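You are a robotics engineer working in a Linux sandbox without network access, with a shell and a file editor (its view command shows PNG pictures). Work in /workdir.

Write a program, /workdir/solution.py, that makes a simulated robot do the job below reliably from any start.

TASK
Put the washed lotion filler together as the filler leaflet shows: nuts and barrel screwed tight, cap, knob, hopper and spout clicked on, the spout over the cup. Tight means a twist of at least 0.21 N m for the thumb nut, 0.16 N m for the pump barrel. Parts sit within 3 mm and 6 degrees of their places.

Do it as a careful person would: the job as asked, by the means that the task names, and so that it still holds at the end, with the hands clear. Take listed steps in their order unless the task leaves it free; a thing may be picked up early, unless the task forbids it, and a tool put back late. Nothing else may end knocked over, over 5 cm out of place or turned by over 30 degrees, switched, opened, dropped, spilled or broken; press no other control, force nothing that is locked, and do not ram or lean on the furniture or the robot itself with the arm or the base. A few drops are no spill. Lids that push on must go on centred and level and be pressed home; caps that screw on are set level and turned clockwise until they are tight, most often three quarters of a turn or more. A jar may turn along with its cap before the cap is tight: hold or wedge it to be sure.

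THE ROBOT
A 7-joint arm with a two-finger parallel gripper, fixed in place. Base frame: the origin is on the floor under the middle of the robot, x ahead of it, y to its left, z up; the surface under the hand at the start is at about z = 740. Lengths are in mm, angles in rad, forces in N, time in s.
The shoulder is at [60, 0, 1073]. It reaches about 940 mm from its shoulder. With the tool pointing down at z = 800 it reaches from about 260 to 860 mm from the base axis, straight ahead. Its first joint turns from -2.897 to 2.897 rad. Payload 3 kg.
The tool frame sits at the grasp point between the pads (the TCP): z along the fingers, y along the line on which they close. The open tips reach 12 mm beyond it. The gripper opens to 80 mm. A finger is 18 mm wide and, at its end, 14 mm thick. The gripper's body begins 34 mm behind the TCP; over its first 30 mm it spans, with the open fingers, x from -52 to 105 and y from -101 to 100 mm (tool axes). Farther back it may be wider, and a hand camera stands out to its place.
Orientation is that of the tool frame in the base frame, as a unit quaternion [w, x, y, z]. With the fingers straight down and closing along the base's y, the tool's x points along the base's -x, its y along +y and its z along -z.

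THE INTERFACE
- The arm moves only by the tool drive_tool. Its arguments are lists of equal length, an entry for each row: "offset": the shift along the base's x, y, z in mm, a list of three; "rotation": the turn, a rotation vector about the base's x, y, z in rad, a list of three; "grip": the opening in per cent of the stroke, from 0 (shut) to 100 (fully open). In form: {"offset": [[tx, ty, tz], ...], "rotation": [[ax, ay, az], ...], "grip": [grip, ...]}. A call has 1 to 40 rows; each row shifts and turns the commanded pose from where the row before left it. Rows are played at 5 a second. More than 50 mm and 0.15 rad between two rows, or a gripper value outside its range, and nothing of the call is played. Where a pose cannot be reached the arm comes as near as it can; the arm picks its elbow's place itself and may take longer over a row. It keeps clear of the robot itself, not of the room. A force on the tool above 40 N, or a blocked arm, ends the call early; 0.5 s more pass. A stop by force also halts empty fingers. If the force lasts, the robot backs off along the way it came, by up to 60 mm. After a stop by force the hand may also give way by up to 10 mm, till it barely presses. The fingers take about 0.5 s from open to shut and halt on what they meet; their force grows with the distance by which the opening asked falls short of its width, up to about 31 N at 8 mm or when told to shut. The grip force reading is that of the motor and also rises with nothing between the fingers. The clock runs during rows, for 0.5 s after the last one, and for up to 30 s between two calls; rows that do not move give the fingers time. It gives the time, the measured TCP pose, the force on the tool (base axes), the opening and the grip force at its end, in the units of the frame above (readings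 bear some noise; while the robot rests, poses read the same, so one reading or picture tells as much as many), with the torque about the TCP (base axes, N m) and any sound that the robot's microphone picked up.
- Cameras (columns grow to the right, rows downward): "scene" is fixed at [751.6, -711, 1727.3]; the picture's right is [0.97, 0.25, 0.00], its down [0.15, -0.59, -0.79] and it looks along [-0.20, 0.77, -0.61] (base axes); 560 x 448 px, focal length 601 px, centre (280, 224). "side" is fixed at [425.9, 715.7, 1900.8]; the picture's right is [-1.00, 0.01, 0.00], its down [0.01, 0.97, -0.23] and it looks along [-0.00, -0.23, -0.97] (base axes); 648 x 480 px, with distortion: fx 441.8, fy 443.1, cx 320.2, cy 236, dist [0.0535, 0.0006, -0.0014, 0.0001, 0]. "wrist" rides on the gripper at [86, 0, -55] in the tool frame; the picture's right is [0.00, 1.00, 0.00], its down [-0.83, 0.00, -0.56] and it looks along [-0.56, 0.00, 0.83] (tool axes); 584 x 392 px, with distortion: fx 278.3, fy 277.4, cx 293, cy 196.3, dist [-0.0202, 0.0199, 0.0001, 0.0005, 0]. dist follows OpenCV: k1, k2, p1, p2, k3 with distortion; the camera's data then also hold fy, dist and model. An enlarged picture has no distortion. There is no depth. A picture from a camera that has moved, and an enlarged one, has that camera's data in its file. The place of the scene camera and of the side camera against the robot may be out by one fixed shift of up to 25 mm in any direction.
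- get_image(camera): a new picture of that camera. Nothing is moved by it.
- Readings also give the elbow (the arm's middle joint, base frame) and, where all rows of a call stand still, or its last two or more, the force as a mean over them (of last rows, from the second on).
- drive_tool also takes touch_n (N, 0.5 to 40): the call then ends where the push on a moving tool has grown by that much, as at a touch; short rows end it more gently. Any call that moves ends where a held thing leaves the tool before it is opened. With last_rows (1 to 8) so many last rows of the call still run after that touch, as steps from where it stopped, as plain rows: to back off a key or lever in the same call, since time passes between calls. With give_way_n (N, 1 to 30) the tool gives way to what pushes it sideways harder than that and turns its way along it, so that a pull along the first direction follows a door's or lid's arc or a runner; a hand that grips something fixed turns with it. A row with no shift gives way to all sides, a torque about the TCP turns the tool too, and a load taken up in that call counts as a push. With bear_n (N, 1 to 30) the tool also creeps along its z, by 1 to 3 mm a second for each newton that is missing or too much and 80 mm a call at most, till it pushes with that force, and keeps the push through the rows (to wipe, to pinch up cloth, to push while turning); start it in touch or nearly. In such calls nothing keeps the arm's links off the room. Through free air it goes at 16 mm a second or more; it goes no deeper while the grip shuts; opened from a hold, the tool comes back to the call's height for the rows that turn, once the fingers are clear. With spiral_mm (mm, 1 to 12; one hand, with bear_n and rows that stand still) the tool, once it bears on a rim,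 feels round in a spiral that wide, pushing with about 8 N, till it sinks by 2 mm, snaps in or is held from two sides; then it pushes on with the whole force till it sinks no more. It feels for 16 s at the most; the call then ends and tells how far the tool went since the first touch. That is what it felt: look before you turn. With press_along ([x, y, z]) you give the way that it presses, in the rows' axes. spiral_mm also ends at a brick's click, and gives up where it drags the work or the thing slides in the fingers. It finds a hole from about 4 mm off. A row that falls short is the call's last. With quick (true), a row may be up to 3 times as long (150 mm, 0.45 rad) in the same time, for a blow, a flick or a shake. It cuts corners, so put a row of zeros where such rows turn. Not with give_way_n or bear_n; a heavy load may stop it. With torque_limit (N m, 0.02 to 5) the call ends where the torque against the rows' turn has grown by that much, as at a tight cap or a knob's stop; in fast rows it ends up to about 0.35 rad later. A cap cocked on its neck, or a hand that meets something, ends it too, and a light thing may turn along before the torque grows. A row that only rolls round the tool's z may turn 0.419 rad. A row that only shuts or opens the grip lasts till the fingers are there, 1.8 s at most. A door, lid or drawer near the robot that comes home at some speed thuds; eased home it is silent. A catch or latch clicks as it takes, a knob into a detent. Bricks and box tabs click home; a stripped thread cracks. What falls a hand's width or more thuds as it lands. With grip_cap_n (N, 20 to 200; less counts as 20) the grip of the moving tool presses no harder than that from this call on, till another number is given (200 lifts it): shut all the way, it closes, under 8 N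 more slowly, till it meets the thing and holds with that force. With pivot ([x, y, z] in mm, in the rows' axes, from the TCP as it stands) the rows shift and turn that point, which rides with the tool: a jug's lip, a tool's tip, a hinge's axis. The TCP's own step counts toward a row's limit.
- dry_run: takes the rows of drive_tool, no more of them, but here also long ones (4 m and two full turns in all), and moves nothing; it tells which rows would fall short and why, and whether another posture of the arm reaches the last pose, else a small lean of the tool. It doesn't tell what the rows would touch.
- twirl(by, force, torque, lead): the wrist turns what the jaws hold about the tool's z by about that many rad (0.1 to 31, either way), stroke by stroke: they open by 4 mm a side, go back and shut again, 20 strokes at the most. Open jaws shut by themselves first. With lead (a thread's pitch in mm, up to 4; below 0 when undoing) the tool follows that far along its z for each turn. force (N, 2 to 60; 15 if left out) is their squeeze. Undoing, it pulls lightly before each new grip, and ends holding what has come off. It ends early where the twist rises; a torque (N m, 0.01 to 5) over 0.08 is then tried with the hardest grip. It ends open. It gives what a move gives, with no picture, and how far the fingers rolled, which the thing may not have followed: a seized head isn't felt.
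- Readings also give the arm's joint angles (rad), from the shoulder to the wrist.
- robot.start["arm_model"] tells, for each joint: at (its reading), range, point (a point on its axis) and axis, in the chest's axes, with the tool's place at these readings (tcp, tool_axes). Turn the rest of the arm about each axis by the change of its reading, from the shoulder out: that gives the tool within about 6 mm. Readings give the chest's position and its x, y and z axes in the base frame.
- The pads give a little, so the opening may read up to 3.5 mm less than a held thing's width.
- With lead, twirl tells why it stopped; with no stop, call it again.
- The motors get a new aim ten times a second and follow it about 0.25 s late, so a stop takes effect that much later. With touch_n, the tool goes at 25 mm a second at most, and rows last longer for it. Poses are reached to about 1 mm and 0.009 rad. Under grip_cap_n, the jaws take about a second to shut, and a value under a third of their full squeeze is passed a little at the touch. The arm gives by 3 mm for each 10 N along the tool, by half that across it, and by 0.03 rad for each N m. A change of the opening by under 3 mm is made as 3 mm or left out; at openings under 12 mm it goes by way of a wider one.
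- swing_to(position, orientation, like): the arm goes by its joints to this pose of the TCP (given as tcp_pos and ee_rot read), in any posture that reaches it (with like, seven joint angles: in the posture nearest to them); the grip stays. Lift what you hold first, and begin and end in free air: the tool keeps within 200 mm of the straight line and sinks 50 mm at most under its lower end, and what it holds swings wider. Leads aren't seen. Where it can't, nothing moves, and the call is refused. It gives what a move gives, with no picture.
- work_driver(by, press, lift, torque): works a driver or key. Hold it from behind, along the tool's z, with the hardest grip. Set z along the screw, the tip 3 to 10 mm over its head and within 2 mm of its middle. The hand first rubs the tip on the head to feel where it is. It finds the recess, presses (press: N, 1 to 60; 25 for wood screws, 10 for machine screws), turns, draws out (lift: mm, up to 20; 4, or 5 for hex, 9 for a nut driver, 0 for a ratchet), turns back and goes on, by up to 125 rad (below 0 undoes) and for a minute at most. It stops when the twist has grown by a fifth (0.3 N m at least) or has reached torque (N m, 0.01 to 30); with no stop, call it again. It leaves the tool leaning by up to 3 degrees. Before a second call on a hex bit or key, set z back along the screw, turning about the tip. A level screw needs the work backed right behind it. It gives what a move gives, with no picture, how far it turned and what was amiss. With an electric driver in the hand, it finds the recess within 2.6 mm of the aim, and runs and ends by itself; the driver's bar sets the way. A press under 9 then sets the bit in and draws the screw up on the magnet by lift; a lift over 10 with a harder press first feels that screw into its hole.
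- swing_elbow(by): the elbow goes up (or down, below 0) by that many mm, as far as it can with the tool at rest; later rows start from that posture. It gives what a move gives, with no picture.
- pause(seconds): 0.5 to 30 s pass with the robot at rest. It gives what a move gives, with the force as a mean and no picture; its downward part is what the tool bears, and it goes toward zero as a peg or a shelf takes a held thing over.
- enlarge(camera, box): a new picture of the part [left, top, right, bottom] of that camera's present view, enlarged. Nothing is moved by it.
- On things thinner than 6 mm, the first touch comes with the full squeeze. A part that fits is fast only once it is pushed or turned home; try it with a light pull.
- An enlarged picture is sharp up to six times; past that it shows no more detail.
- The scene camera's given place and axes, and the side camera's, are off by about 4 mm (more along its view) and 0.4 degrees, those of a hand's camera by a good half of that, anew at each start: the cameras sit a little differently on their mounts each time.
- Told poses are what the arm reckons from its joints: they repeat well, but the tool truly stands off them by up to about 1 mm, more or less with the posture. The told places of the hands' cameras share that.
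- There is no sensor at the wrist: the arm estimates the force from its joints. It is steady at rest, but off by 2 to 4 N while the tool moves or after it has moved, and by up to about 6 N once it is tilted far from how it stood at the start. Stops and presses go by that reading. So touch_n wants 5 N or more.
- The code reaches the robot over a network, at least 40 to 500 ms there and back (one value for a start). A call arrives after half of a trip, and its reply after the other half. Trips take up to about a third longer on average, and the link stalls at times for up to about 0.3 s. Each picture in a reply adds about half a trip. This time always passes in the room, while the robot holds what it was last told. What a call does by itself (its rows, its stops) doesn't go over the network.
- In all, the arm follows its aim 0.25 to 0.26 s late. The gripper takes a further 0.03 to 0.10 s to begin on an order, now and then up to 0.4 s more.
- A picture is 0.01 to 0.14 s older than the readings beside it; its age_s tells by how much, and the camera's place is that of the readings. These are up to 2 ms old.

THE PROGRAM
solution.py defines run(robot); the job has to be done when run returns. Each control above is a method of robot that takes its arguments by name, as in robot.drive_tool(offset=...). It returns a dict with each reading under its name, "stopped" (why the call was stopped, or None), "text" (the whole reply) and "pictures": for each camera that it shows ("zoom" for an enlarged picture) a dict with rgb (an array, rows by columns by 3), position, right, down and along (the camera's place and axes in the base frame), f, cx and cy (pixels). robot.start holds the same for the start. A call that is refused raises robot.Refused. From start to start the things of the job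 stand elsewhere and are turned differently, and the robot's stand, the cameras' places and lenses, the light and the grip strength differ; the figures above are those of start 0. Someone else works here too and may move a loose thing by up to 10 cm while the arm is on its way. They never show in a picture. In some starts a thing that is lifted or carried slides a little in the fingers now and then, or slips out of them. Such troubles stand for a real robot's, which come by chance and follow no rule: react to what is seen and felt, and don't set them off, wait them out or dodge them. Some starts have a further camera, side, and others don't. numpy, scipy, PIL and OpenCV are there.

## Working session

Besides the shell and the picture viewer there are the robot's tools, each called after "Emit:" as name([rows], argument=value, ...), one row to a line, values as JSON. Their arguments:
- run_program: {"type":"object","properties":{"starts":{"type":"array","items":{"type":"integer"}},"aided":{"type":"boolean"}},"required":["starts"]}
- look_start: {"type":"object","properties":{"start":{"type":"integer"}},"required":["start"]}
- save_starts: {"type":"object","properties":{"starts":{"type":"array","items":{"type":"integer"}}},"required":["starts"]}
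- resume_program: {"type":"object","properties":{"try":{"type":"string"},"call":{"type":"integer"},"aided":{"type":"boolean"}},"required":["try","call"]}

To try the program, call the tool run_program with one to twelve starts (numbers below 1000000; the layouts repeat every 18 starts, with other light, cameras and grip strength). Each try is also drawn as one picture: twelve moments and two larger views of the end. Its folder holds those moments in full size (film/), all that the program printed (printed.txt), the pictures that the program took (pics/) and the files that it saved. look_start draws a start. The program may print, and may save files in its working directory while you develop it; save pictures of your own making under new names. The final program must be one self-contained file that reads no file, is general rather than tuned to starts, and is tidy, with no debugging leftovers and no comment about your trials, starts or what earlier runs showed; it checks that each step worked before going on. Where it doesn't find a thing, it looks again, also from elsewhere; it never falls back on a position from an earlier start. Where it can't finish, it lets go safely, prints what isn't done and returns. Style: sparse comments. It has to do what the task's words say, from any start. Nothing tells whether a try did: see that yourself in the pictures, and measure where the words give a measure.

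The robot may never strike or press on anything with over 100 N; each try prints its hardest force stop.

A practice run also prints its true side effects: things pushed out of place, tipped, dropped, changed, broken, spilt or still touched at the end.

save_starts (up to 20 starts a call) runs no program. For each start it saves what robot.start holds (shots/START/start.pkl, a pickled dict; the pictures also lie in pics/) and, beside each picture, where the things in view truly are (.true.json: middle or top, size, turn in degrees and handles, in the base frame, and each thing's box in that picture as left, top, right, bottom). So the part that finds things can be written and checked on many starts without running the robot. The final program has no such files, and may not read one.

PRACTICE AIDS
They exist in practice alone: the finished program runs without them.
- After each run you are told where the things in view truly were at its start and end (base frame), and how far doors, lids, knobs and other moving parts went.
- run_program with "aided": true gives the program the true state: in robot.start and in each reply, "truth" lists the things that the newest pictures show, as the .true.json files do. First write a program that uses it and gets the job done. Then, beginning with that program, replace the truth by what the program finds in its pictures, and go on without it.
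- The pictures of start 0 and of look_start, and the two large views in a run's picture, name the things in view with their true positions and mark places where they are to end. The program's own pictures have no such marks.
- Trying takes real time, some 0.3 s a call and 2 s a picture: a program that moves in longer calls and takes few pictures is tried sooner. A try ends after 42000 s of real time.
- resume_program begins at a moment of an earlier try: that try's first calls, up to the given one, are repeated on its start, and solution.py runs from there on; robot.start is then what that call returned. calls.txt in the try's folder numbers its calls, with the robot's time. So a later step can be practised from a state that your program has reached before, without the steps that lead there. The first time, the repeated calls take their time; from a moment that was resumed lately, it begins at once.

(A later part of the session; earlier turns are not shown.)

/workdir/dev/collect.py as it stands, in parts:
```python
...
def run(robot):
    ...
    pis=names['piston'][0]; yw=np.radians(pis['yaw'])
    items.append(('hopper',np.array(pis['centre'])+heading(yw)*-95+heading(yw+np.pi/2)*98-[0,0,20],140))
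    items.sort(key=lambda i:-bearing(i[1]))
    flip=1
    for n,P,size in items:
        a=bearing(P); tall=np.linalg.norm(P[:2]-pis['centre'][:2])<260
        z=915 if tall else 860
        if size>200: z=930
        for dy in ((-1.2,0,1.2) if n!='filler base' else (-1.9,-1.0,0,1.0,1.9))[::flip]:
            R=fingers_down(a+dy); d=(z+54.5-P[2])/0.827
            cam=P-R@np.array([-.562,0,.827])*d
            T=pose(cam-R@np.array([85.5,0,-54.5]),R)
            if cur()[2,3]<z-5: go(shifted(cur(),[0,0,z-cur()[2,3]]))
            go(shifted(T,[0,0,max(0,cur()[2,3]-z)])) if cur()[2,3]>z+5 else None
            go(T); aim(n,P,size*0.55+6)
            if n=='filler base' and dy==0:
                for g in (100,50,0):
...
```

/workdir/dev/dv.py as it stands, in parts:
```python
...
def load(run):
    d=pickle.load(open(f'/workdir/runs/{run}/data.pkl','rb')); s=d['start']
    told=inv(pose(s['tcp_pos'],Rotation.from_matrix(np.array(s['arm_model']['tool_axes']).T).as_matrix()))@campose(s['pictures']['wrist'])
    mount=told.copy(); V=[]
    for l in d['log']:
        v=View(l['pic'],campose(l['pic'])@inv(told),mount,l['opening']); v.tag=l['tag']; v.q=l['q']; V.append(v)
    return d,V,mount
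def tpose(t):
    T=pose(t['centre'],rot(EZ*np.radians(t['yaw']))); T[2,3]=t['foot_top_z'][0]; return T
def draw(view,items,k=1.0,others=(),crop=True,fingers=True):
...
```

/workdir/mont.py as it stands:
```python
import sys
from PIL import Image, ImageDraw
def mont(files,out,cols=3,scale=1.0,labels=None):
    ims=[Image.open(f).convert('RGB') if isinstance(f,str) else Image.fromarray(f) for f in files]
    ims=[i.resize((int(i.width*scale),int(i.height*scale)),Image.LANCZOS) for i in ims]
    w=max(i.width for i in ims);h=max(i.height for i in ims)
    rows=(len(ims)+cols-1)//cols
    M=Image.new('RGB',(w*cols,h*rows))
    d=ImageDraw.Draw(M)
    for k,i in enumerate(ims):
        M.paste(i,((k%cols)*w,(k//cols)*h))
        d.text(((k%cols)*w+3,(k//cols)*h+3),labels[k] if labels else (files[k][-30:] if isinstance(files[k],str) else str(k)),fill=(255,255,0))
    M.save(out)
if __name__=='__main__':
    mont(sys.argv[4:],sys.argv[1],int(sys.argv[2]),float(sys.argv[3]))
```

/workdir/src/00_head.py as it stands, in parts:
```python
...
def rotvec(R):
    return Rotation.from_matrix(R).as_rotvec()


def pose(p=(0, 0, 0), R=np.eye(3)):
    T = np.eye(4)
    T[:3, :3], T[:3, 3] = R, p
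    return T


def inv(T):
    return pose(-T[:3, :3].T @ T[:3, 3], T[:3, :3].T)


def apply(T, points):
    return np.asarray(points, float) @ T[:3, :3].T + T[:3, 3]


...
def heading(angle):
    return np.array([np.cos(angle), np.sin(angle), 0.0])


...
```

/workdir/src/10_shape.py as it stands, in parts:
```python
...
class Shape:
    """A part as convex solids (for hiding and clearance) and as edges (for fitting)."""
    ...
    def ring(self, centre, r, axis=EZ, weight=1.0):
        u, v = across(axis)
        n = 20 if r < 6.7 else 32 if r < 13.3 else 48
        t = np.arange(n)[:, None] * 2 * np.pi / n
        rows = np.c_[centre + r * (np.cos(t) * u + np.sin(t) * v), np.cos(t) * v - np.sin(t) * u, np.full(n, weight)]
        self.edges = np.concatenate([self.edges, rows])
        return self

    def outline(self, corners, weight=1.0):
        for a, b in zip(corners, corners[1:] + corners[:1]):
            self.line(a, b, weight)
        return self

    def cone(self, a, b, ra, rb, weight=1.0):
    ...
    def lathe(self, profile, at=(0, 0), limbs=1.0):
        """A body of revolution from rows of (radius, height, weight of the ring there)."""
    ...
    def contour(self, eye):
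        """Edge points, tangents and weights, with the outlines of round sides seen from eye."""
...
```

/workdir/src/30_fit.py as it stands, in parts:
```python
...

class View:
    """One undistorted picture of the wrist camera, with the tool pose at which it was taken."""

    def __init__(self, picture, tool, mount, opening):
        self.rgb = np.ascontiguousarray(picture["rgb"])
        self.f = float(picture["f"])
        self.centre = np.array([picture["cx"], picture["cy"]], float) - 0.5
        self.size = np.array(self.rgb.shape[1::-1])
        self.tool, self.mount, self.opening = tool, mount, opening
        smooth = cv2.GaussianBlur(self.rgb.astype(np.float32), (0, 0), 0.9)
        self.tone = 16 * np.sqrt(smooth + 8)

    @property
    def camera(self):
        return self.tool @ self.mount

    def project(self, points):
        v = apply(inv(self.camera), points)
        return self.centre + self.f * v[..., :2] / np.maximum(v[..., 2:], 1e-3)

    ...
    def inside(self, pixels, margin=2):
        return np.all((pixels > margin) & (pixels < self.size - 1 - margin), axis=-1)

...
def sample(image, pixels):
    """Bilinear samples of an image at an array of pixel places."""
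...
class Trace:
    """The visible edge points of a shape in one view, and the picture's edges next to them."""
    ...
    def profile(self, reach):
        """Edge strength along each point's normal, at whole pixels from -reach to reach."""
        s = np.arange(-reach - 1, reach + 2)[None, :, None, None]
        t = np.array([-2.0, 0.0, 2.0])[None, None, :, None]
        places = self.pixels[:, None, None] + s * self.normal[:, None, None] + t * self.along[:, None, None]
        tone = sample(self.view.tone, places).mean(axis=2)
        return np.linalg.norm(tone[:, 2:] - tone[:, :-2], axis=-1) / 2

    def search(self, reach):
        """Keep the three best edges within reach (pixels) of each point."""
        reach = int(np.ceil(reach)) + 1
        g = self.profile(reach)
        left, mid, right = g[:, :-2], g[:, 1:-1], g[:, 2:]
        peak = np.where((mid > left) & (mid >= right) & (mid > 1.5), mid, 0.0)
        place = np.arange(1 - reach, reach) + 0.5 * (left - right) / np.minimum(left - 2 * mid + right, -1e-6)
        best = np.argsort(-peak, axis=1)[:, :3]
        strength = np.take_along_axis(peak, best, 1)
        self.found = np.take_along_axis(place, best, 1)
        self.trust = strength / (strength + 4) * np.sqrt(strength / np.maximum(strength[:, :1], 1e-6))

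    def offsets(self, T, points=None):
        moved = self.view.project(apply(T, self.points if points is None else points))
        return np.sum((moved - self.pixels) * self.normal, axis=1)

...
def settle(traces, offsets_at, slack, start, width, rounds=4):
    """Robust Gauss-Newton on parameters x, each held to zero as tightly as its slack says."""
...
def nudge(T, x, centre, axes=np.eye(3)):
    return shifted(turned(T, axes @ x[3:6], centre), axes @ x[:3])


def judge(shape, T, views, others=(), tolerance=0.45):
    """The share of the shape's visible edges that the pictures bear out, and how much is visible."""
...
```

View /tmp/a.png

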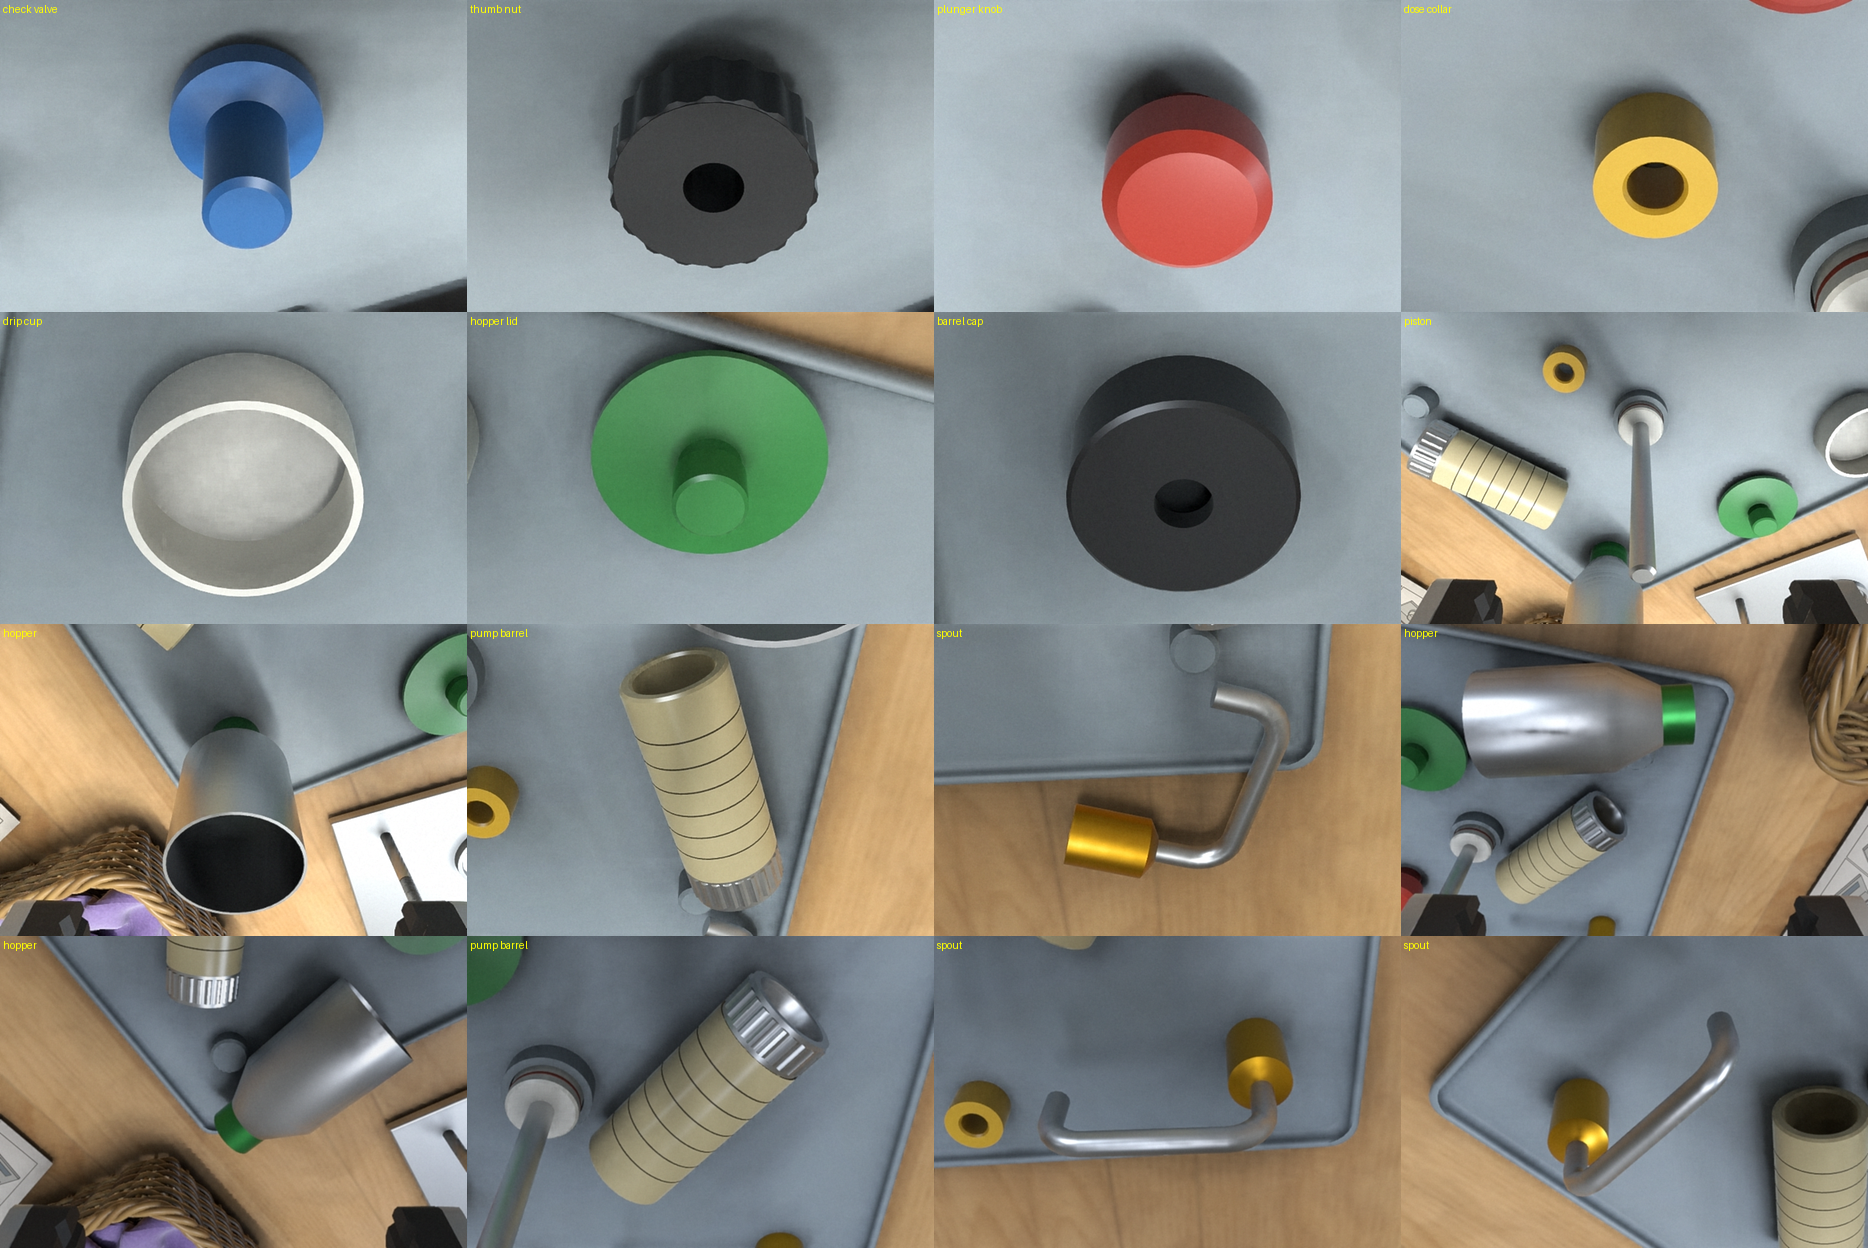

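```bash
cd /workdir; cat > dev/dims.py <<'E'
exec(open('/workdir/dev/dv.py').read())
def P(*a): return np.array(a,float)
def b_base(d):
    s=Shape().box([-d['L'],-d['W'],0],[d['L'],d['W'],d['t']],weight=1)
    for x in (-1,1): s.lathe([(d['sr'],d['t'],0),(d['sr'],d['sh']-d['sc'],0.3),(d['sr2'],d['sh'],0.6)],(x*d['sx'],d['sy']))
    s.ring(P(d['rx'],d['ry'],d['rz']),d['ri']).ring(P(d['rx'],d['ry'],d['rz']),d['ro'])
    s.outline([(d['x0'],d['y0'],d['t']+d['lt']),(d['x1'],d['y0'],d['t']+d['lt']),(d['x1'],d['y1'],d['t']+d['lt']),(d['x0'],d['y1'],d['t']+d['lt'])])
    return s
def b_block(d):
    s=Shape().box([-d['L'],-d['W'],0],[d['L'],d['W'],d['t']],weight=1)
    for x,r in ((-d['sx'],'r1'),(d['sx'],'r1'),(-d['px'],'r2'),(d['px'],'r2'),(0,'r3')): s.ring(P(x,0,d['t']),d[r])
    return s
def b_gasket(d):
    s=Shape().box([-d['L'],-d['W'],0],[d['L'],d['W'],d['t']],weight=1)
    for x,r in ((-d['sx'],'r1'),(d['sx'],'r1'),(-d['px'],'r2'),(d['px'],'r2'),(0,'r3')): s.ring(P(x,0,d['t']),d[r])
    return s
def b_cover(d):
    s=Shape().box([-d['L'],-d['W'],0],[d['L'],d['W'],d['t']],weight=1)
    for x in (-1,1): s.ring(P(x*d['sx'],0,d['t']),d['r1'])
    for x,k in ((-d['px'],'g'),(0,'m'),(d['px'],'y')):
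        s.lathe([(d[k+'r'],d['t'],0.5),(d[k+'r'],d[k+'h']-d[k+'c'],0.3),(d[k+'t'],d[k+'h'],0.3),(d[k+'i'],d[k+'h'],1)],(x,0))
    return s
def b_valve(d): return Shape().lathe([(d['R'],0,.5),(d['R'],d['z1'],1),(d['r'],d['z2'],1),(d['r'],d['z3'],.5),(d['r2'],d['h'],.5)])
def b_nut(d): return Shape().lathe([(d['R'],0,.3),(d['R'],d['z1'],0),(d['r'],d['h'],1),(d['i'],d['h'],1)])
def b_knob(d): return Shape().lathe([(10,0,0),(10,d['z0'],0),(d['R'],d['z0'],1),(d['R'],d['z1'],1),(d['r'],d['h'],1)])
def b_collar(d): return Shape().lathe([(d['R'],0,1),(d['R'],d['h'],1),(d['i'],d['h'],1)])
def b_cup(d): return Shape().lathe([(d['R0'],0,1),(d['R'],d['h'],1),(d['i'],d['h'],1)])
def b_lid(d): return Shape().lathe([(25,0,0),(25,d['z0'],0),(d['R'],d['z0'],1),(d['R'],d['z1'],1),(d['r'],d['z2'],.5),(d['r'],d['z3'],.5),(d['r2'],d['h'],1)])
def b_cap(d): return Shape().lathe([(d['R'],0,1),(d['R'],d['z1'],.5),(d['r'],d['h'],.5),(d['i'],d['h'],1)])
def b_piston(d): return Shape().lathe([(d['R'],0,0),(d['R'],d['z1'],1),(d['r'],d['z1'],0.3),(d['r'],d['z3'],.5),(d['r2'],d['h'],1)])
def b_hopper(d): return Shape().lathe([(d['r'],0,1),(d['r'],d['z1'],1),(d['R'],d['z2'],0),(d['R'],d['h'],1),(d['i'],d['h'],1)])
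def b_barrel(d):
    s=Shape().lathe([(d['R'],0,.5),(d['R'],d['z1'],0),(d['r'],d['z1'],1),(d['r'],d['h']-d['c'],.5),(d['i'],d['h'],1)])
    for k in range(6): s.ring(P(0,0,d['g0']+k*d['gs']),d['r'],weight=0.0001)
    return s
def b_spout(d):
    s=Shape().lathe([(d['R'],0,1),(d['R'],d['z1'],1),(d['r2'],d['z2'],.3)])
    b=d['b']; H=d['H']; Y=d['Y']; a=np.linspace(0,np.pi/2,4)
    path=[(0,0,d['z2'])]+[(0,-b+b*np.cos(t),H-b+b*np.sin(t)) for t in a]+[(0,-Y+b-b*np.sin(t),H-b+b*np.cos(t)) for t in a]+[(0,-Y,d['e'])]
    for p,q in zip(path,path[1:]): s.cone(p,q,d['r'],d['r'])
    s.ring(P(0,-Y,d['e']),d['r'])
    return s
M={'filler base':(b_base,dict(L=125,W=75,t=8,sr=4,sh=75,sc=2,sr2=2.8,sx=100,sy=40,rx=55,ry=-37,rz=12,ri=27.5,ro=30,x0=-100,x1=0,y0=-60,y1=-30,lt=0.2)),
'valve block':(b_block,dict(L=115,W=25,t=28,sx=100,px=55,r1=4.8,r2=12,r3=7)),
'gasket':(b_gasket,dict(L=115,W=25,t=4,sx=100,px=55,r1=4.8,r2=8,r3=8)),
'port cover':(b_cover,dict(L=115,W=25,t=10,sx=100,px=55,r1=4.8,gr=12,gh=24,gc=1.5,gt=10.5,gi=4,mr=13.5,mh=24,mc=1.5,mt=12,mi=4,yr=8,yh=26,yc=1.5,yt=6.5,yi=4)),
'check valve':(b_valve,dict(R=11.3,z1=5,z2=7,r=6,z3=27.5,r2=4.8,h=29)),
'thumb nut':(b_nut,dict(R=14.7,z1=16,r=14,h=17,i=4.2)),
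'plunger knob':(b_knob,dict(z0=11,R=16,z1=23.5,r=13,h=27)),
'dose collar':(b_collar,dict(R=12,h=16,i=6.2)),
'drip cup':(b_cup,dict(R0=26,R=26,h=22,i=24)),
'hopper lid':(b_lid,dict(z0=8,R=29.5,z1=11,z2=14,r=9,z3=28.5,r2=7.8,h=30)),
'barrel cap':(b_cap,dict(R=22.5,z1=17,r=21.7,h=18,i=5.6)),
'piston':(b_piston,dict(R=14,z1=18,r=4.7,z3=133,r2=3.3,h=135)),
'hopper':(b_hopper,dict(r=15.5,z1=18,z2=50,R=28,h=115,i=26.5)),
'pump barrel':(b_barrel,dict(R=18.7,z1=15,r=18,h=95,c=1,i=14.5,g0=25,gs=10)),
'spout':(b_spout,dict(R=12,z1=28,r2=4.5,z2=32,b=12,H=64,Y=77,e=38,r=4))}
def bundle(items,mount=None,ms=(0,)*6,ds=1.5,vs=(0.3,0.0006),reach=(3,2,1.2,0.8,0.5,0.35,0.3),fixed=()):
    """items: [name,T,views,poseslack]; shared dims by name; optional mount correction"""
    names=sorted({i[0] for i in items}); keys=[(n,k) for n in names for k in M[n][1]]
    views=[v for i in items for v in i[2]]; tools=[v.tool.copy() for v in views]
    m0=None if mount is None else mount.copy()
    slack=np.r_[ms,[0 if k in fixed else ds for k in keys],np.concatenate([i[3] for i in items]),([vs[0]]*3+[vs[1]]*3)*len(views)]
    x=np.zeros(len(slack)); o1=6+len(keys); o2=o1+6*len(items); cache={}
    def state(x):
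        if m0 is not None: mount[:]=nudge(m0,x[:6],m0[:3,3])
        sh={}
        for n in names:
            dd={k:M[n][1][k]+x[6+keys.index((n,k))] for k in M[n][1]}; key=(n,tuple(dd.values()))
            if key not in cache: cache[key]=M[n][0](dd)
            sh[n]=cache[key]
        for j,v in enumerate(views): v.tool=nudge(tools[j],x[o2+6*j:o2+6*j+6],tools[j][:3,3])
        return sh,[nudge(i[1],x[o1+6*j:o1+6*j+6],i[1][:3,3]) for j,i in enumerate(items)]
    for r in reach:
        sh,Ts=state(x); tr=[]
        for j,i in enumerate(items):
            for v in i[2]:
                t=Trace(v,sh[i[0]],Ts[j]); t.j=j; t.eye=apply(inv(Ts[j]),v.camera[:3,3]); t.search(max(1.3*r*t.scale,2.5)); t.c={}
                if len(t.points)>5: tr.append(t)
        def offs(x):
            sh,Ts=state(x); out=[]
            for t in tr:
                s=sh[items[t.j][0]]
                if id(s) not in t.c: t.c[id(s)]=s.contour(t.eye)[t.index,:3]
                out.append(t.offsets(Ts[t.j],t.c[id(s)]))
            return out
        sl=slack.copy()
        if r>1.5: sl[o2:]=0; x[o2:]=0
        x=settle(tr,offs,sl,x,0.6*r)
    sh,Ts=state(x)
    res={n:{k:round(float(M[n][1][k]+x[6+keys.index((n,k))]),2) for k in M[n][1]} for n in names}
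    return res,sh,Ts,x[:6],x[o2:].reshape(-1,6)
FLAT=[3,3,0.3,0,0,0.02]; ROUND=[3,3,0.3,0,0,0]
E
cat > /tmp/t.py <<'E'
exec(open('/workdir/dev/dims.py').read())
d,V,m=load('006_start5'); ims=[]
for n in ('filler base','valve block','gasket','port cover'):
    t=[t for t in d['truth'] if t['name']==n][0]; vs=[v for v in V if v.tag==n]
    ims.append(draw(vs[len(vs)//2],[(M[n][0](M[n][1]),tpose(t))],1.6))
mont(ims,'/tmp/a.png',2)
E
python3 /tmp/t.py
```

```text
(no output)
```

View /tmp/a.png

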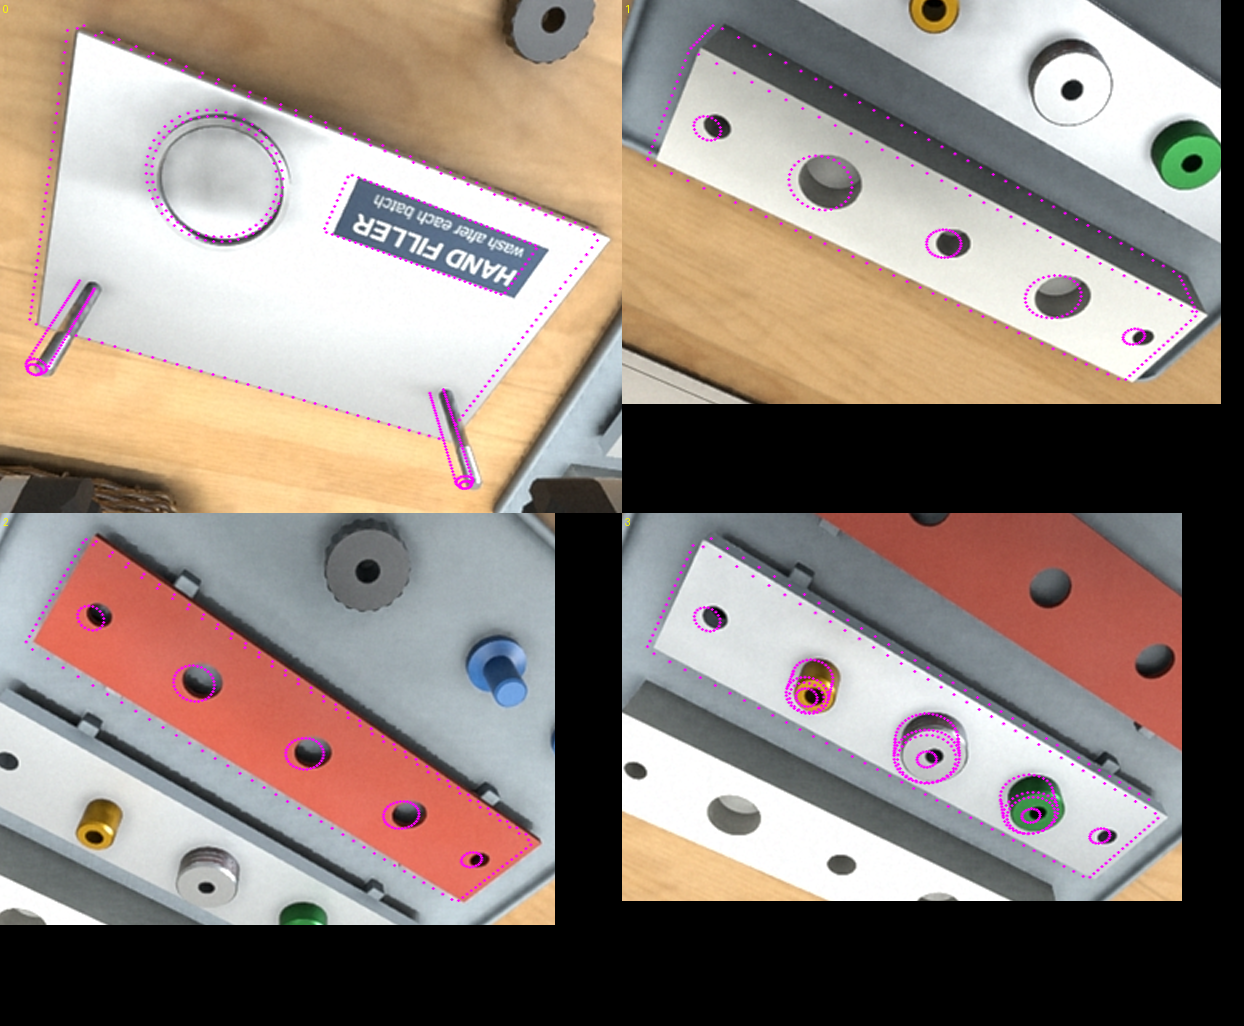

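```bash
cd /workdir; cat > /tmp/t.py <<'E'
exec(open('/workdir/dev/dims.py').read())
import time
M['filler base'][1].update(x0=-105,x1=0,rx=55,ry=-35)
out={}
for run in ('006_start0','006_start5','006_start12'):
    d,V,m=load(run); items=[]; t0=time.time()
    for n in ('filler base','valve block','gasket','port cover'):
        t=[t for t in d['truth'] if t['name']==n][0]; items.append([n,tpose(t),[v for v in V if v.tag==n],FLAT])
    told=m.copy()
    res,sh,Ts,dm,dv=bundle(items,m,[3,3,3,.005,.005,.005],ds=0,vs=(0,0),reach=(6,4,3,2))
    for i,T in zip(items,Ts): i[1]=T
    res,sh,Ts,dm,dv=bundle(items,m,[1,1,1,.003,.003,.003],fixed=[(n,k) for n in M for k in ('L','W')])
    print(run,time.time()-t0,'told',told[:3,3],'mount',m[:3,3],rotvec(m[:3,:3]@told[:3,:3].T)*1000,'viewerr',dv.std(0)*[1,1,1,1e3,1e3,1e3])
    for i,T in zip(items,Ts): print('  ',i[0],T[:3,3],round(judge(sh[i[0]],T,i[2]).score,2),res[i[0]])
    out[run]=m.copy()
    if run=='006_start0':
        mont([draw(i[2][k],[(sh[i[0]],T)],1.6) for i,T in zip(items,Ts) for k in (0,2)][:8],'/tmp/a.png',3)
pickle.dump(out,open('/workdir/dev/mounts.pkl','wb'))
E
python3 /tmp/t.py
```

```text
006_start0 3.3903377056121826 told [ 86.69   0.23 -54.81] mount [ 86.09  -2.51 -57.04] [ 0.47  1.23 -2.42] viewerr [0.14 0.11 0.09 0.07 0.11 0.07]
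   filler base [360.7  451.94 740.59] 0.84 {'L': 125.0, 'W': 75.0, 't': 8.19, 'sr': 3.9, 'sh': 74.32, 'sc': 1.65, 'sr2': 2.74, 'sx': 100.29, 'sy': 39.67, 'rx': 55.44, 'ry': -35.75, 'rz': 11.82, 'ri': 28.77, 'ro': 28.87, 'x0': -100.22, 'x1': -0.22, 'y0': -60.31, 'y1': -30.66, 'lt': 1.93}
   valve block [212.76 738.8  744.87] 0.97 {'L': 115.0, 'W': 25.0, 't': 28.08, 'sx': 100.05, 'px': 55.03, 'r1': 4.46, 'r2': 11.83, 'r3': 6.68}
   gasket [102.11 628.83 752.73] 0.95 {'L': 115.0, 'W': 25.0, 't': 4.22, 'sx': 100.16, 'px': 55.06, 'r1': 4.25, 'r2': 7.61, 'r3': 7.59}
   port cover [157.43 683.61 752.8 ] 0.94 {'L': 115.0, 'W': 25.0, 't': 10.61, 'sx': 99.96, 'px': 54.97, 'r1': 4.27, 'gr': 11.79, 'gh': 22.62, 'gc': 1.35, 'gt': 11.03, 'gi': 3.31, 'mr': 14.05, 'mh': 22.84, 'mc': 0.88, 'mt': 13.4, 'mi': 3.31, 'yr': 7.84, 'yh': 26.65, 'yc': 1.29, 'yt': 7.03, 'yi': 3.41}
006_start5 3.5227596759796143 told [ 85.01  -0.42 -54.47] mount [ 84.49  -2.52 -54.78] [3.81 5.67 0.89] viewerr [0.11 0.12 0.06 0.11 0.08 0.05]
   filler base [565.76 162.64 740.52] 0.82 {'L': 125.0, 'W': 75.0, 't': 8.64, 'sr': 3.84, 'sh': 74.39, 'sc': 1.5, 'sr2': 2.67, 'sx': 100.3, 'sy': 40.87, 'rx': 54.57, 'ry': -33.71, 'rz': 10.51, 'ri': 27.23, 'ro': 29.69, 'x0': -100.1, 'x1': -0.34, 'y0': -59.18, 'y1': -29.74, 'lt': 1.92}
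   valve block [667.5  481.89 744.85] 0.96 {'L': 115.0, 'W': 25.0, 't': 28.16, 'sx': 100.02, 'px': 55.02, 'r1': 4.36, 'r2': 11.76, 'r3': 6.6}
   gasket [512.29 469.08 752.88] 0.95 {'L': 115.0, 'W': 25.0, 't': 4.26, 'sx': 100.13, 'px': 55.02, 'r1': 4.14, 'r2': 7.51, 'r3': 7.5}
   port cover [589.94 475.46 752.77] 0.93 {'L': 115.0, 'W': 25.0, 't': 10.64, 'sx': 99.97, 'px': 54.96, 'r1': 4.17, 'gr': 11.72, 'gh': 22.65, 'gc': 1.34, 'gt': 11.02, 'gi': 3.18, 'mr': 14.01, 'mh': 22.89, 'mc': 0.91, 'mt': 13.35, 'mi': 3.18, 'yr': 7.77, 'yh': 26.7, 'yc': 1.35, 'yt': 7.1, 'yi': 3.32}
006_start12 3.3052632808685303 told [ 86.04   0.71 -54.33] mount [ 86.3    0.66 -56.38] [ 1.38  3.64 -2.72] viewerr [0.12 0.13 0.07 0.1  0.09 0.07]
   filler base [297.03 454.2  740.68] 0.84 {'L': 125.0, 'W': 75.0, 't': 8.18, 'sr': 3.84, 'sh': 74.37, 'sc': 1.63, 'sr2': 2.73, 'sx': 100.31, 'sy': 39.89, 'rx': 55.29, 'ry': -35.43, 'rz': 11.78, 'ri': 28.72, 'ro': 28.79, 'x0': -100.13, 'x1': -0.37, 'y0': -59.92, 'y1': -30.57, 'lt': 1.88}
   valve block [210.2  776.65 744.97] 0.95 {'L': 115.0, 'W': 25.0, 't': 28.09, 'sx': 100.04, 'px': 55.03, 'r1': 4.3, 'r2': 11.72, 'r3': 6.5}
   gasket [ 93.61 673.15 752.56] 0.94 {'L': 115.0, 'W': 25.0, 't': 4.19, 'sx': 100.17, 'px': 55.03, 'r1': 4.07, 'r2': 7.45, 'r3': 7.45}
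   port cover [151.81 724.93 752.79] 0.92 {'L': 115.0, 'W': 25.0, 't': 10.63, 'sx': 100.05, 'px': 55.02, 'r1': 4.13, 'gr': 11.68, 'gh': 22.63, 'gc': 1.37, 'gt': 10.95, 'gi': 3.15, 'mr': 14.03, 'mh': 22.74, 'mc': 0.85, 'mt': 13.45, 'mi': 3.12, 'yr': 7.74, 'yh': 26.6, 'yc': 1.39, 'yt': 7.11, 'yi': 3.25}
```

```bash
cd /workdir; python3 - <<'E'
import re
s=open('src/30_fit.py').read()
s=s.replace('''        smooth = cv2.GaussianBlur(self.rgb.astype(np.float32), (0, 0), 0.9)
        self.tone = 16 * np.sqrt(smooth + 8)
''','''        self.light = cv2.GaussianBlur(LINEAR[self.rgb], (0, 0), 0.9)
''')
s=s.replace('''class View:''','''LINEAR = (((np.arange(256) + 14) / 269) ** 2.4).astype(np.float32)


class View:''')
s=s.replace('''        """Edge strength along each point's normal, at whole pixels from -reach to reach."""''','''        """Slope of the light, and its contrast, along each normal from -reach to reach pixels."""''')
s=s.replace('''        tone = sample(self.view.tone, places).mean(axis=2)
        return np.linalg.norm(tone[:, 2:] - tone[:, :-2], axis=-1) / 2
''','''        light = sample(self.view.light, places).mean(axis=2)
        slope = (light[:, 2:] - light[:, :-2]) / 2
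        level = light[:, 1:-1] * 0.7 + light[:, 1:-1].mean(axis=-1, keepdims=True) * 0.3 + 0.004
        return np.linalg.norm(slope, axis=-1), 56 * np.linalg.norm(slope / level ** 0.78, axis=-1)
''')
s=s.replace('''        g = self.profile(reach)
''','''        g, contrast = self.profile(reach)
''')
s=s.replace('''np.where((mid > left) & (mid >= right) & (mid > 1.5), mid, 0.0)''','''np.where((mid > left) & (mid >= right) & (contrast[:, 1:-1] > 1.5), contrast[:, 1:-1], 0.0)''')
s=s.replace("np.minimum(left - 2 * mid + right, -1e-6)","np.minimum(left - 2 * mid + right, -1e-9)")
s=s.replace("        place = np.arange(1 - reach, reach) + 0.5 * (left - right) / np.minimum(left - 2 * mid + right, -1e-9)\n","        fine = 0.5 * (left - right) / np.minimum(left - 2 * mid + right, -1e-9)\n        place = np.arange(1 - reach, reach) + np.clip(fine, -0.5, 0.5)\n")
open('src/30_fit.py','w').write(s)
E
sed -i "s/M\['filler base'\]\[1\].update(x0=-105,x1=0,rx=55,ry=-35)/M['filler base'][1].update(x0=-100,x1=0,rx=55,ry=-35,t=10,rz=14)/" /tmp/t.py; python3 /tmp/t.py; python3 - <<'E'
exec(open('/workdir/dev/dv.py').read())
d,V,m=load('006_start0')
vs=[v for v in V if v.tag=='filler base']
mont([vs[0].rgb,vs[2].rgb],'/tmp/a.png',2,1.6)
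E
```

```text
006_start0 4.076146364212036 told [ 86.69   0.23 -54.81] mount [ 86.41  -2.41 -56.8 ] [-0.03 -0.47 -1.02] viewerr [0.1  0.08 0.08 0.06 0.08 0.07]
   filler base [360.89 452.13 740.13] 0.83 {'L': 125.0, 'W': 75.0, 't': 9.1, 'sr': 3.96, 'sh': 74.89, 'sc': 1.63, 'sr2': 2.72, 'sx': 100.2, 'sy': 39.39, 'rx': 54.54, 'ry': -35.97, 'rz': 14.35, 'ri': 28.0, 'ro': 28.07, 'x0': -100.09, 'x1': -0.09, 'y0': -60.7, 'y1': -30.8, 'lt': 1.76}
   valve block [212.76 738.83 744.95] 0.98 {'L': 115.0, 'W': 25.0, 't': 28.01, 'sx': 100.09, 'px': 55.05, 'r1': 4.66, 'r2': 11.96, 'r3': 6.87}
   gasket [102.09 628.82 753.04] 0.96 {'L': 115.0, 'W': 25.0, 't': 4.17, 'sx': 100.06, 'px': 55.04, 'r1': 4.54, 'r2': 7.83, 'r3': 7.82}
   port cover [157.43 683.65 752.85] 0.94 {'L': 115.0, 'W': 25.0, 't': 10.52, 'sx': 99.98, 'px': 54.99, 'r1': 4.49, 'gr': 11.98, 'gh': 22.6, 'gc': 1.36, 'gt': 11.1, 'gi': 3.63, 'mr': 14.12, 'mh': 22.66, 'mc': 0.89, 'mt': 12.84, 'mi': 3.61, 'yr': 8.03, 'yh': 26.59, 'yc': 1.15, 'yt': 6.98, 'yi': 3.69}
006_start5 3.8343923091888428 told [ 85.01  -0.42 -54.47] mount [ 85.03  -2.51 -54.28] [3.34 2.83 1.81] viewerr [0.08 0.09 0.06 0.06 0.07 0.03]
   filler base [566.61 162.49 740.12] 0.81 {'L': 125.0, 'W': 75.0, 't': 9.52, 'sr': 3.96, 'sh': 74.99, 'sc': 1.51, 'sr2': 2.78, 'sx': 100.15, 'sy': 39.96, 'rx': 55.28, 'ry': -35.48, 'rz': 13.19, 'ri': 28.8, 'ro': 28.92, 'x0': -100.01, 'x1': -0.16, 'y0': -60.18, 'y1': -30.4, 'lt': 1.88}
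   valve block [667.56 481.91 744.87] 0.97 {'L': 115.0, 'W': 25.0, 't': 28.09, 'sx': 100.08, 'px': 55.06, 'r1': 4.66, 'r2': 11.95, 'r3': 6.88}
   gasket [512.29 469.08 753.25] 0.96 {'L': 115.0, 'W': 25.0, 't': 4.21, 'sx': 100.0, 'px': 54.99, 'r1': 4.53, 'r2': 7.8, 'r3': 7.79}
   port cover [590.   475.49 752.76] 0.94 {'L': 115.0, 'W': 25.0, 't': 10.52, 'sx': 99.99, 'px': 54.99, 'r1': 4.48, 'gr': 11.98, 'gh': 22.62, 'gc': 1.36, 'gt': 11.08, 'gi': 3.62, 'mr': 14.13, 'mh': 22.69, 'mc': 0.96, 'mt': 12.88, 'mi': 3.6, 'yr': 8.03, 'yh': 26.59, 'yc': 1.19, 'yt': 7.04, 'yi': 3.68}
006_start12 3.7881691455841064 told [ 86.04   0.71 -54.33] mount [ 86.77   0.8  -55.97] [ 0.89  0.83 -1.05] viewerr [0.09 0.08 0.07 0.06 0.06 0.05]
   filler base [297.35 454.48 740.03] 0.81 {'L': 125.0, 'W': 75.0, 't': 9.22, 'sr': 3.97, 'sh': 75.18, 'sc': 1.6, 'sr2': 2.7, 'sx': 100.12, 'sy': 39.41, 'rx': 55.26, 'ry': -35.79, 'rz': 13.27, 'ri': 28.79, 'ro': 28.9, 'x0': -100.02, 'x1': -0.07, 'y0': -60.58, 'y1': -30.71, 'lt': 2.03}
   valve block [210.23 776.74 745.07] 0.97 {'L': 115.0, 'W': 25.0, 't': 28.04, 'sx': 100.09, 'px': 55.06, 'r1': 4.65, 'r2': 11.94, 'r3': 6.86}
   gasket [ 93.59 673.2  753.04] 0.96 {'L': 115.0, 'W': 25.0, 't': 4.2, 'sx': 99.99, 'px': 54.99, 'r1': 4.53, 'r2': 7.79, 'r3': 7.78}
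   port cover [151.87 724.99 752.85] 0.94 {'L': 115.0, 'W': 25.0, 't': 10.56, 'sx': 100.02, 'px': 54.99, 'r1': 4.47, 'gr': 11.99, 'gh': 22.66, 'gc': 1.37, 'gt': 11.09, 'gi': 3.61, 'mr': 14.17, 'mh': 22.76, 'mc': 1.02, 'mt': 13.3, 'mi': 3.59, 'yr': 8.02, 'yh': 26.57, 'yc': 1.21, 'yt': 7.05, 'yi': 3.66}
```

View /tmp/a.png

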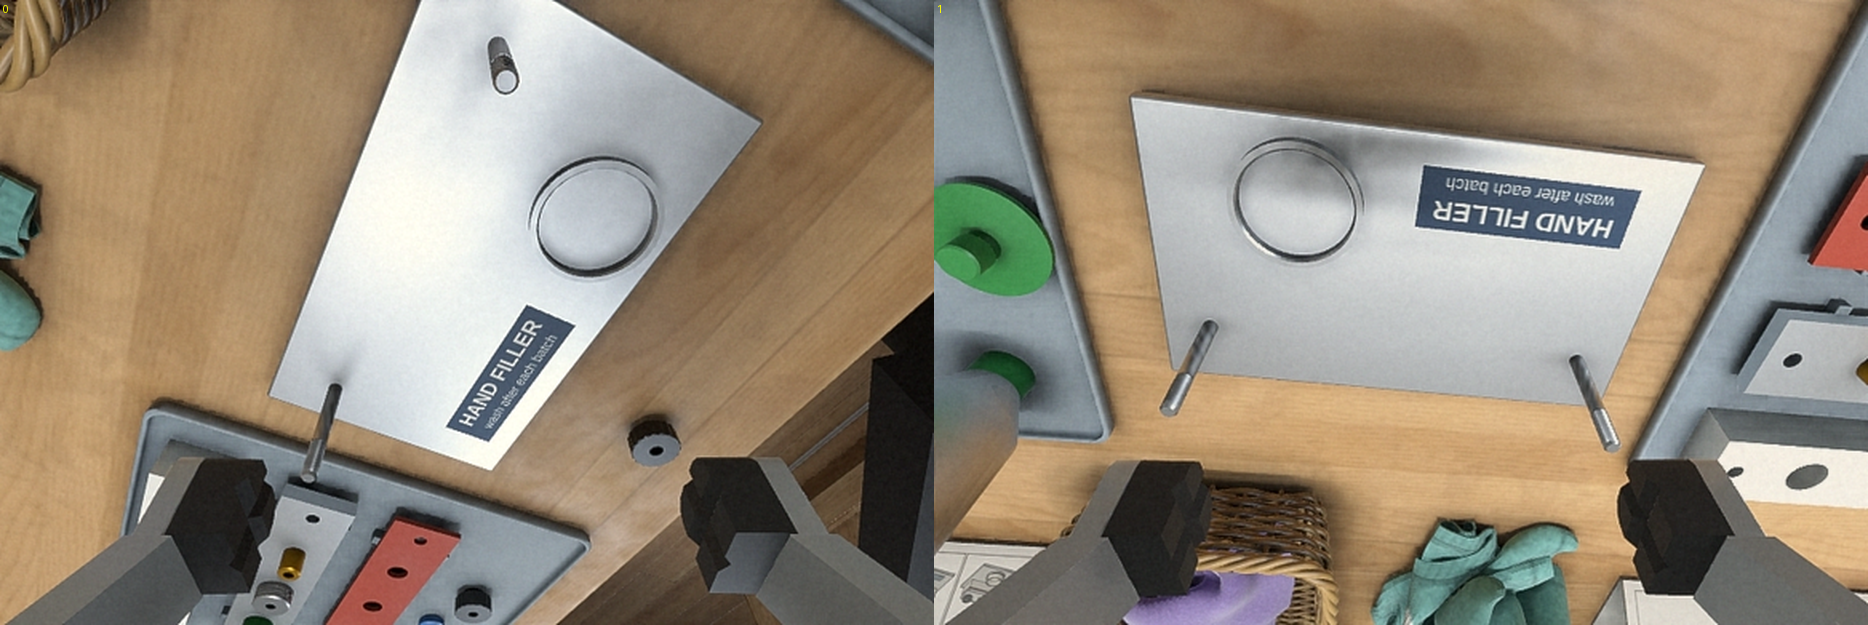

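```bash
cd /workdir; cat > /tmp/t.py <<'E'
exec(open('/workdir/dev/dims.py').read())
MT=pickle.load(open('/workdir/dev/mounts.pkl','rb'))
D={}
for run in MT:
    d,V,m=load(run); m[:]=MT[run]; D[run]=(d,V)
ims=[];lab=[]
for n in ('check valve','thumb nut','plunger knob','dose collar','drip cup','hopper lid','barrel cap','piston','pump barrel','spout','hopper'):
    items=[]
    for run,(d,V) in D.items():
        vs=[v for v in V if v.tag==n]
        ts=[t for t in d['truth'] if t['name']==n]
        if n=='hopper' and run!='006_start12':
            pis=[t for t in d['truth'] if t['name']=='piston'][0]; yw=np.radians(pis['yaw'])
            best=None
            for a in range(-130,-70,6):
                for b in range(70,130,6):
                    T=pose(np.array(pis['centre'])*[1,1,0]+heading(yw)*a+heading(yw+np.pi/2)*b+[0,0,745]); f=judge(M[n][0](M[n][1]),T,vs,tolerance=3)
                    if best is None or f.score>best[0]: best=(f.score,T,a,b)
            print(best[0],best[2:]); items.append([n,best[1],vs,[5,5,.3,0,0,0]])
        for t in ts:
            if t['tilt']>2: continue
            T=tpose(t); sl=ROUND
            if n=='spout': T=pose(apply(pose(T[:3,3],T[:3,:3]),[0,34.5,0])*[1,1,0]+[0,0,745],T[:3,:3]); sl=[3,3,1,.05,.05,.05]
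            mine=[v for v in vs if v.inside(v.project(np.array(t['centre'])),60)]
            items.append([n,T,mine,sl])
    res,sh,Ts,_,dv=bundle(items,ds=0,vs=(0,0),reach=(5,3))
    for i,T in zip(items,Ts): i[1]=T
    res,sh,Ts,_,dv=bundle(items,ds=3,vs=(0.1,0.0002),reach=(5,3,2,1.2,0.8,0.5,0.35,0.3) if n in('hopper','spout','pump barrel','piston','hopper lid') else (2,1.2,0.8,0.5,0.35,0.3))
    print(n,res[n],[round(judge(sh[n],T,i[2]).score,2) for i,T in zip(items,Ts)],[round(T[2,3],1) for T in Ts])
    if n=='spout': print(Ts[0])
    im=draw(items[0][2][1],[(sh[n],Ts[0])],1.5); k=460/max(im.shape); ims.append(cv2.resize(im,None,fx=k,fy=k,interpolation=cv2.INTER_AREA)); lab.append(n)
mont(ims,'/tmp/a.png',4,1,lab)
E
python3 /tmp/t.py
```

```text
check valve {'R': 11.32, 'z1': 5.82, 'z2': 7.74, 'r': 5.99, 'z3': 26.81, 'r2': 5.09, 'h': 28.02} [np.float64(0.94), np.float64(0.94), np.float64(0.95), np.float64(0.94), np.float64(0.96), np.float64(0.95)] [np.float64(746.2), np.float64(746.3), np.float64(746.1), np.float64(746.2), np.float64(746.5), np.float64(746.4)]
thumb nut {'R': 14.98, 'z1': 16.0, 'r': 14.26, 'h': 16.83, 'i': 4.35} [np.float64(0.85), np.float64(0.9), np.float64(0.91), np.float64(0.89), np.float64(0.9)] [np.float64(745.3), np.float64(740.3), np.float64(745.5), np.float64(740.5), np.float64(745.2)]
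plunger knob {'z0': 11.35, 'R': 16.01, 'z1': 23.36, 'r': 13.25, 'h': 26.88} [np.float64(0.94), np.float64(0.94), np.float64(0.93)] [np.float64(745.1), np.float64(746.3), np.float64(745.0)]
dose collar {'R': 12.03, 'h': 16.1, 'i': 6.33} [np.float64(0.97), np.float64(0.97), np.float64(0.97)] [np.float64(745.3), np.float64(746.0), np.float64(745.2)]
drip cup {'R0': 25.47, 'R': 25.86, 'h': 21.78, 'i': 23.78} [np.float64(0.95), np.float64(0.93), np.float64(0.94)] [np.float64(745.5), np.float64(745.1), np.float64(745.4)]
hopper lid {'z0': 10.33, 'R': 29.53, 'z1': 10.33, 'z2': 13.96, 'r': 8.95, 'z3': 29.22, 'r2': 9.01, 'h': 29.31} [np.float64(0.93), np.float64(0.92), np.float64(0.91)] [np.float64(744.6), np.float64(745.1), np.float64(745.2)]
barrel cap {'R': 22.51, 'z1': 16.97, 'r': 21.58, 'h': 18.1, 'i': 5.74} [np.float64(0.92), np.float64(0.93), np.float64(0.91)] [np.float64(745.2), np.float64(746.4), np.float64(745.4)]
piston {'R': 13.98, 'z1': 18.48, 'r': 4.99, 'z3': 133.74, 'r2': 3.78, 'h': 134.98} [np.float64(0.86), np.float64(0.9), np.float64(0.88)] [np.float64(745.3), np.float64(746.2), np.float64(745.4)]
pump barrel {'R': 17.8, 'z1': 17.36, 'r': 19.05, 'h': 94.99, 'c': 0.06, 'i': 14.43, 'g0': 25.0, 'gs': 10.0} [np.float64(0.87)] [np.float64(744.2)]
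spout {'R': 11.96, 'z1': 30.55, 'r2': 4.5, 'z2': 32.0, 'b': 12.5, 'H': 62.54, 'Y': 75.12, 'e': 36.75, 'r': 4.47} [np.float64(0.91)] [np.float64(745.0)]
[[  0.7    0.71  -0.02 695.65]
 [ -0.71   0.7   -0.03 259.69]
 [ -0.     0.04   1.   745.  ]
 [  0.     0.     0.     1.  ]]
0.7074846743153386 (-94, 100)
0.7019714423741567 (-94, 100)
hopper {'r': 14.8, 'z1': 16.8, 'z2': 45.45, 'R': 29.02, 'h': 113.56, 'i': 27.76} [np.float64(0.9), np.float64(0.81)] [np.float64(741.6), np.float64(741.5)]
```

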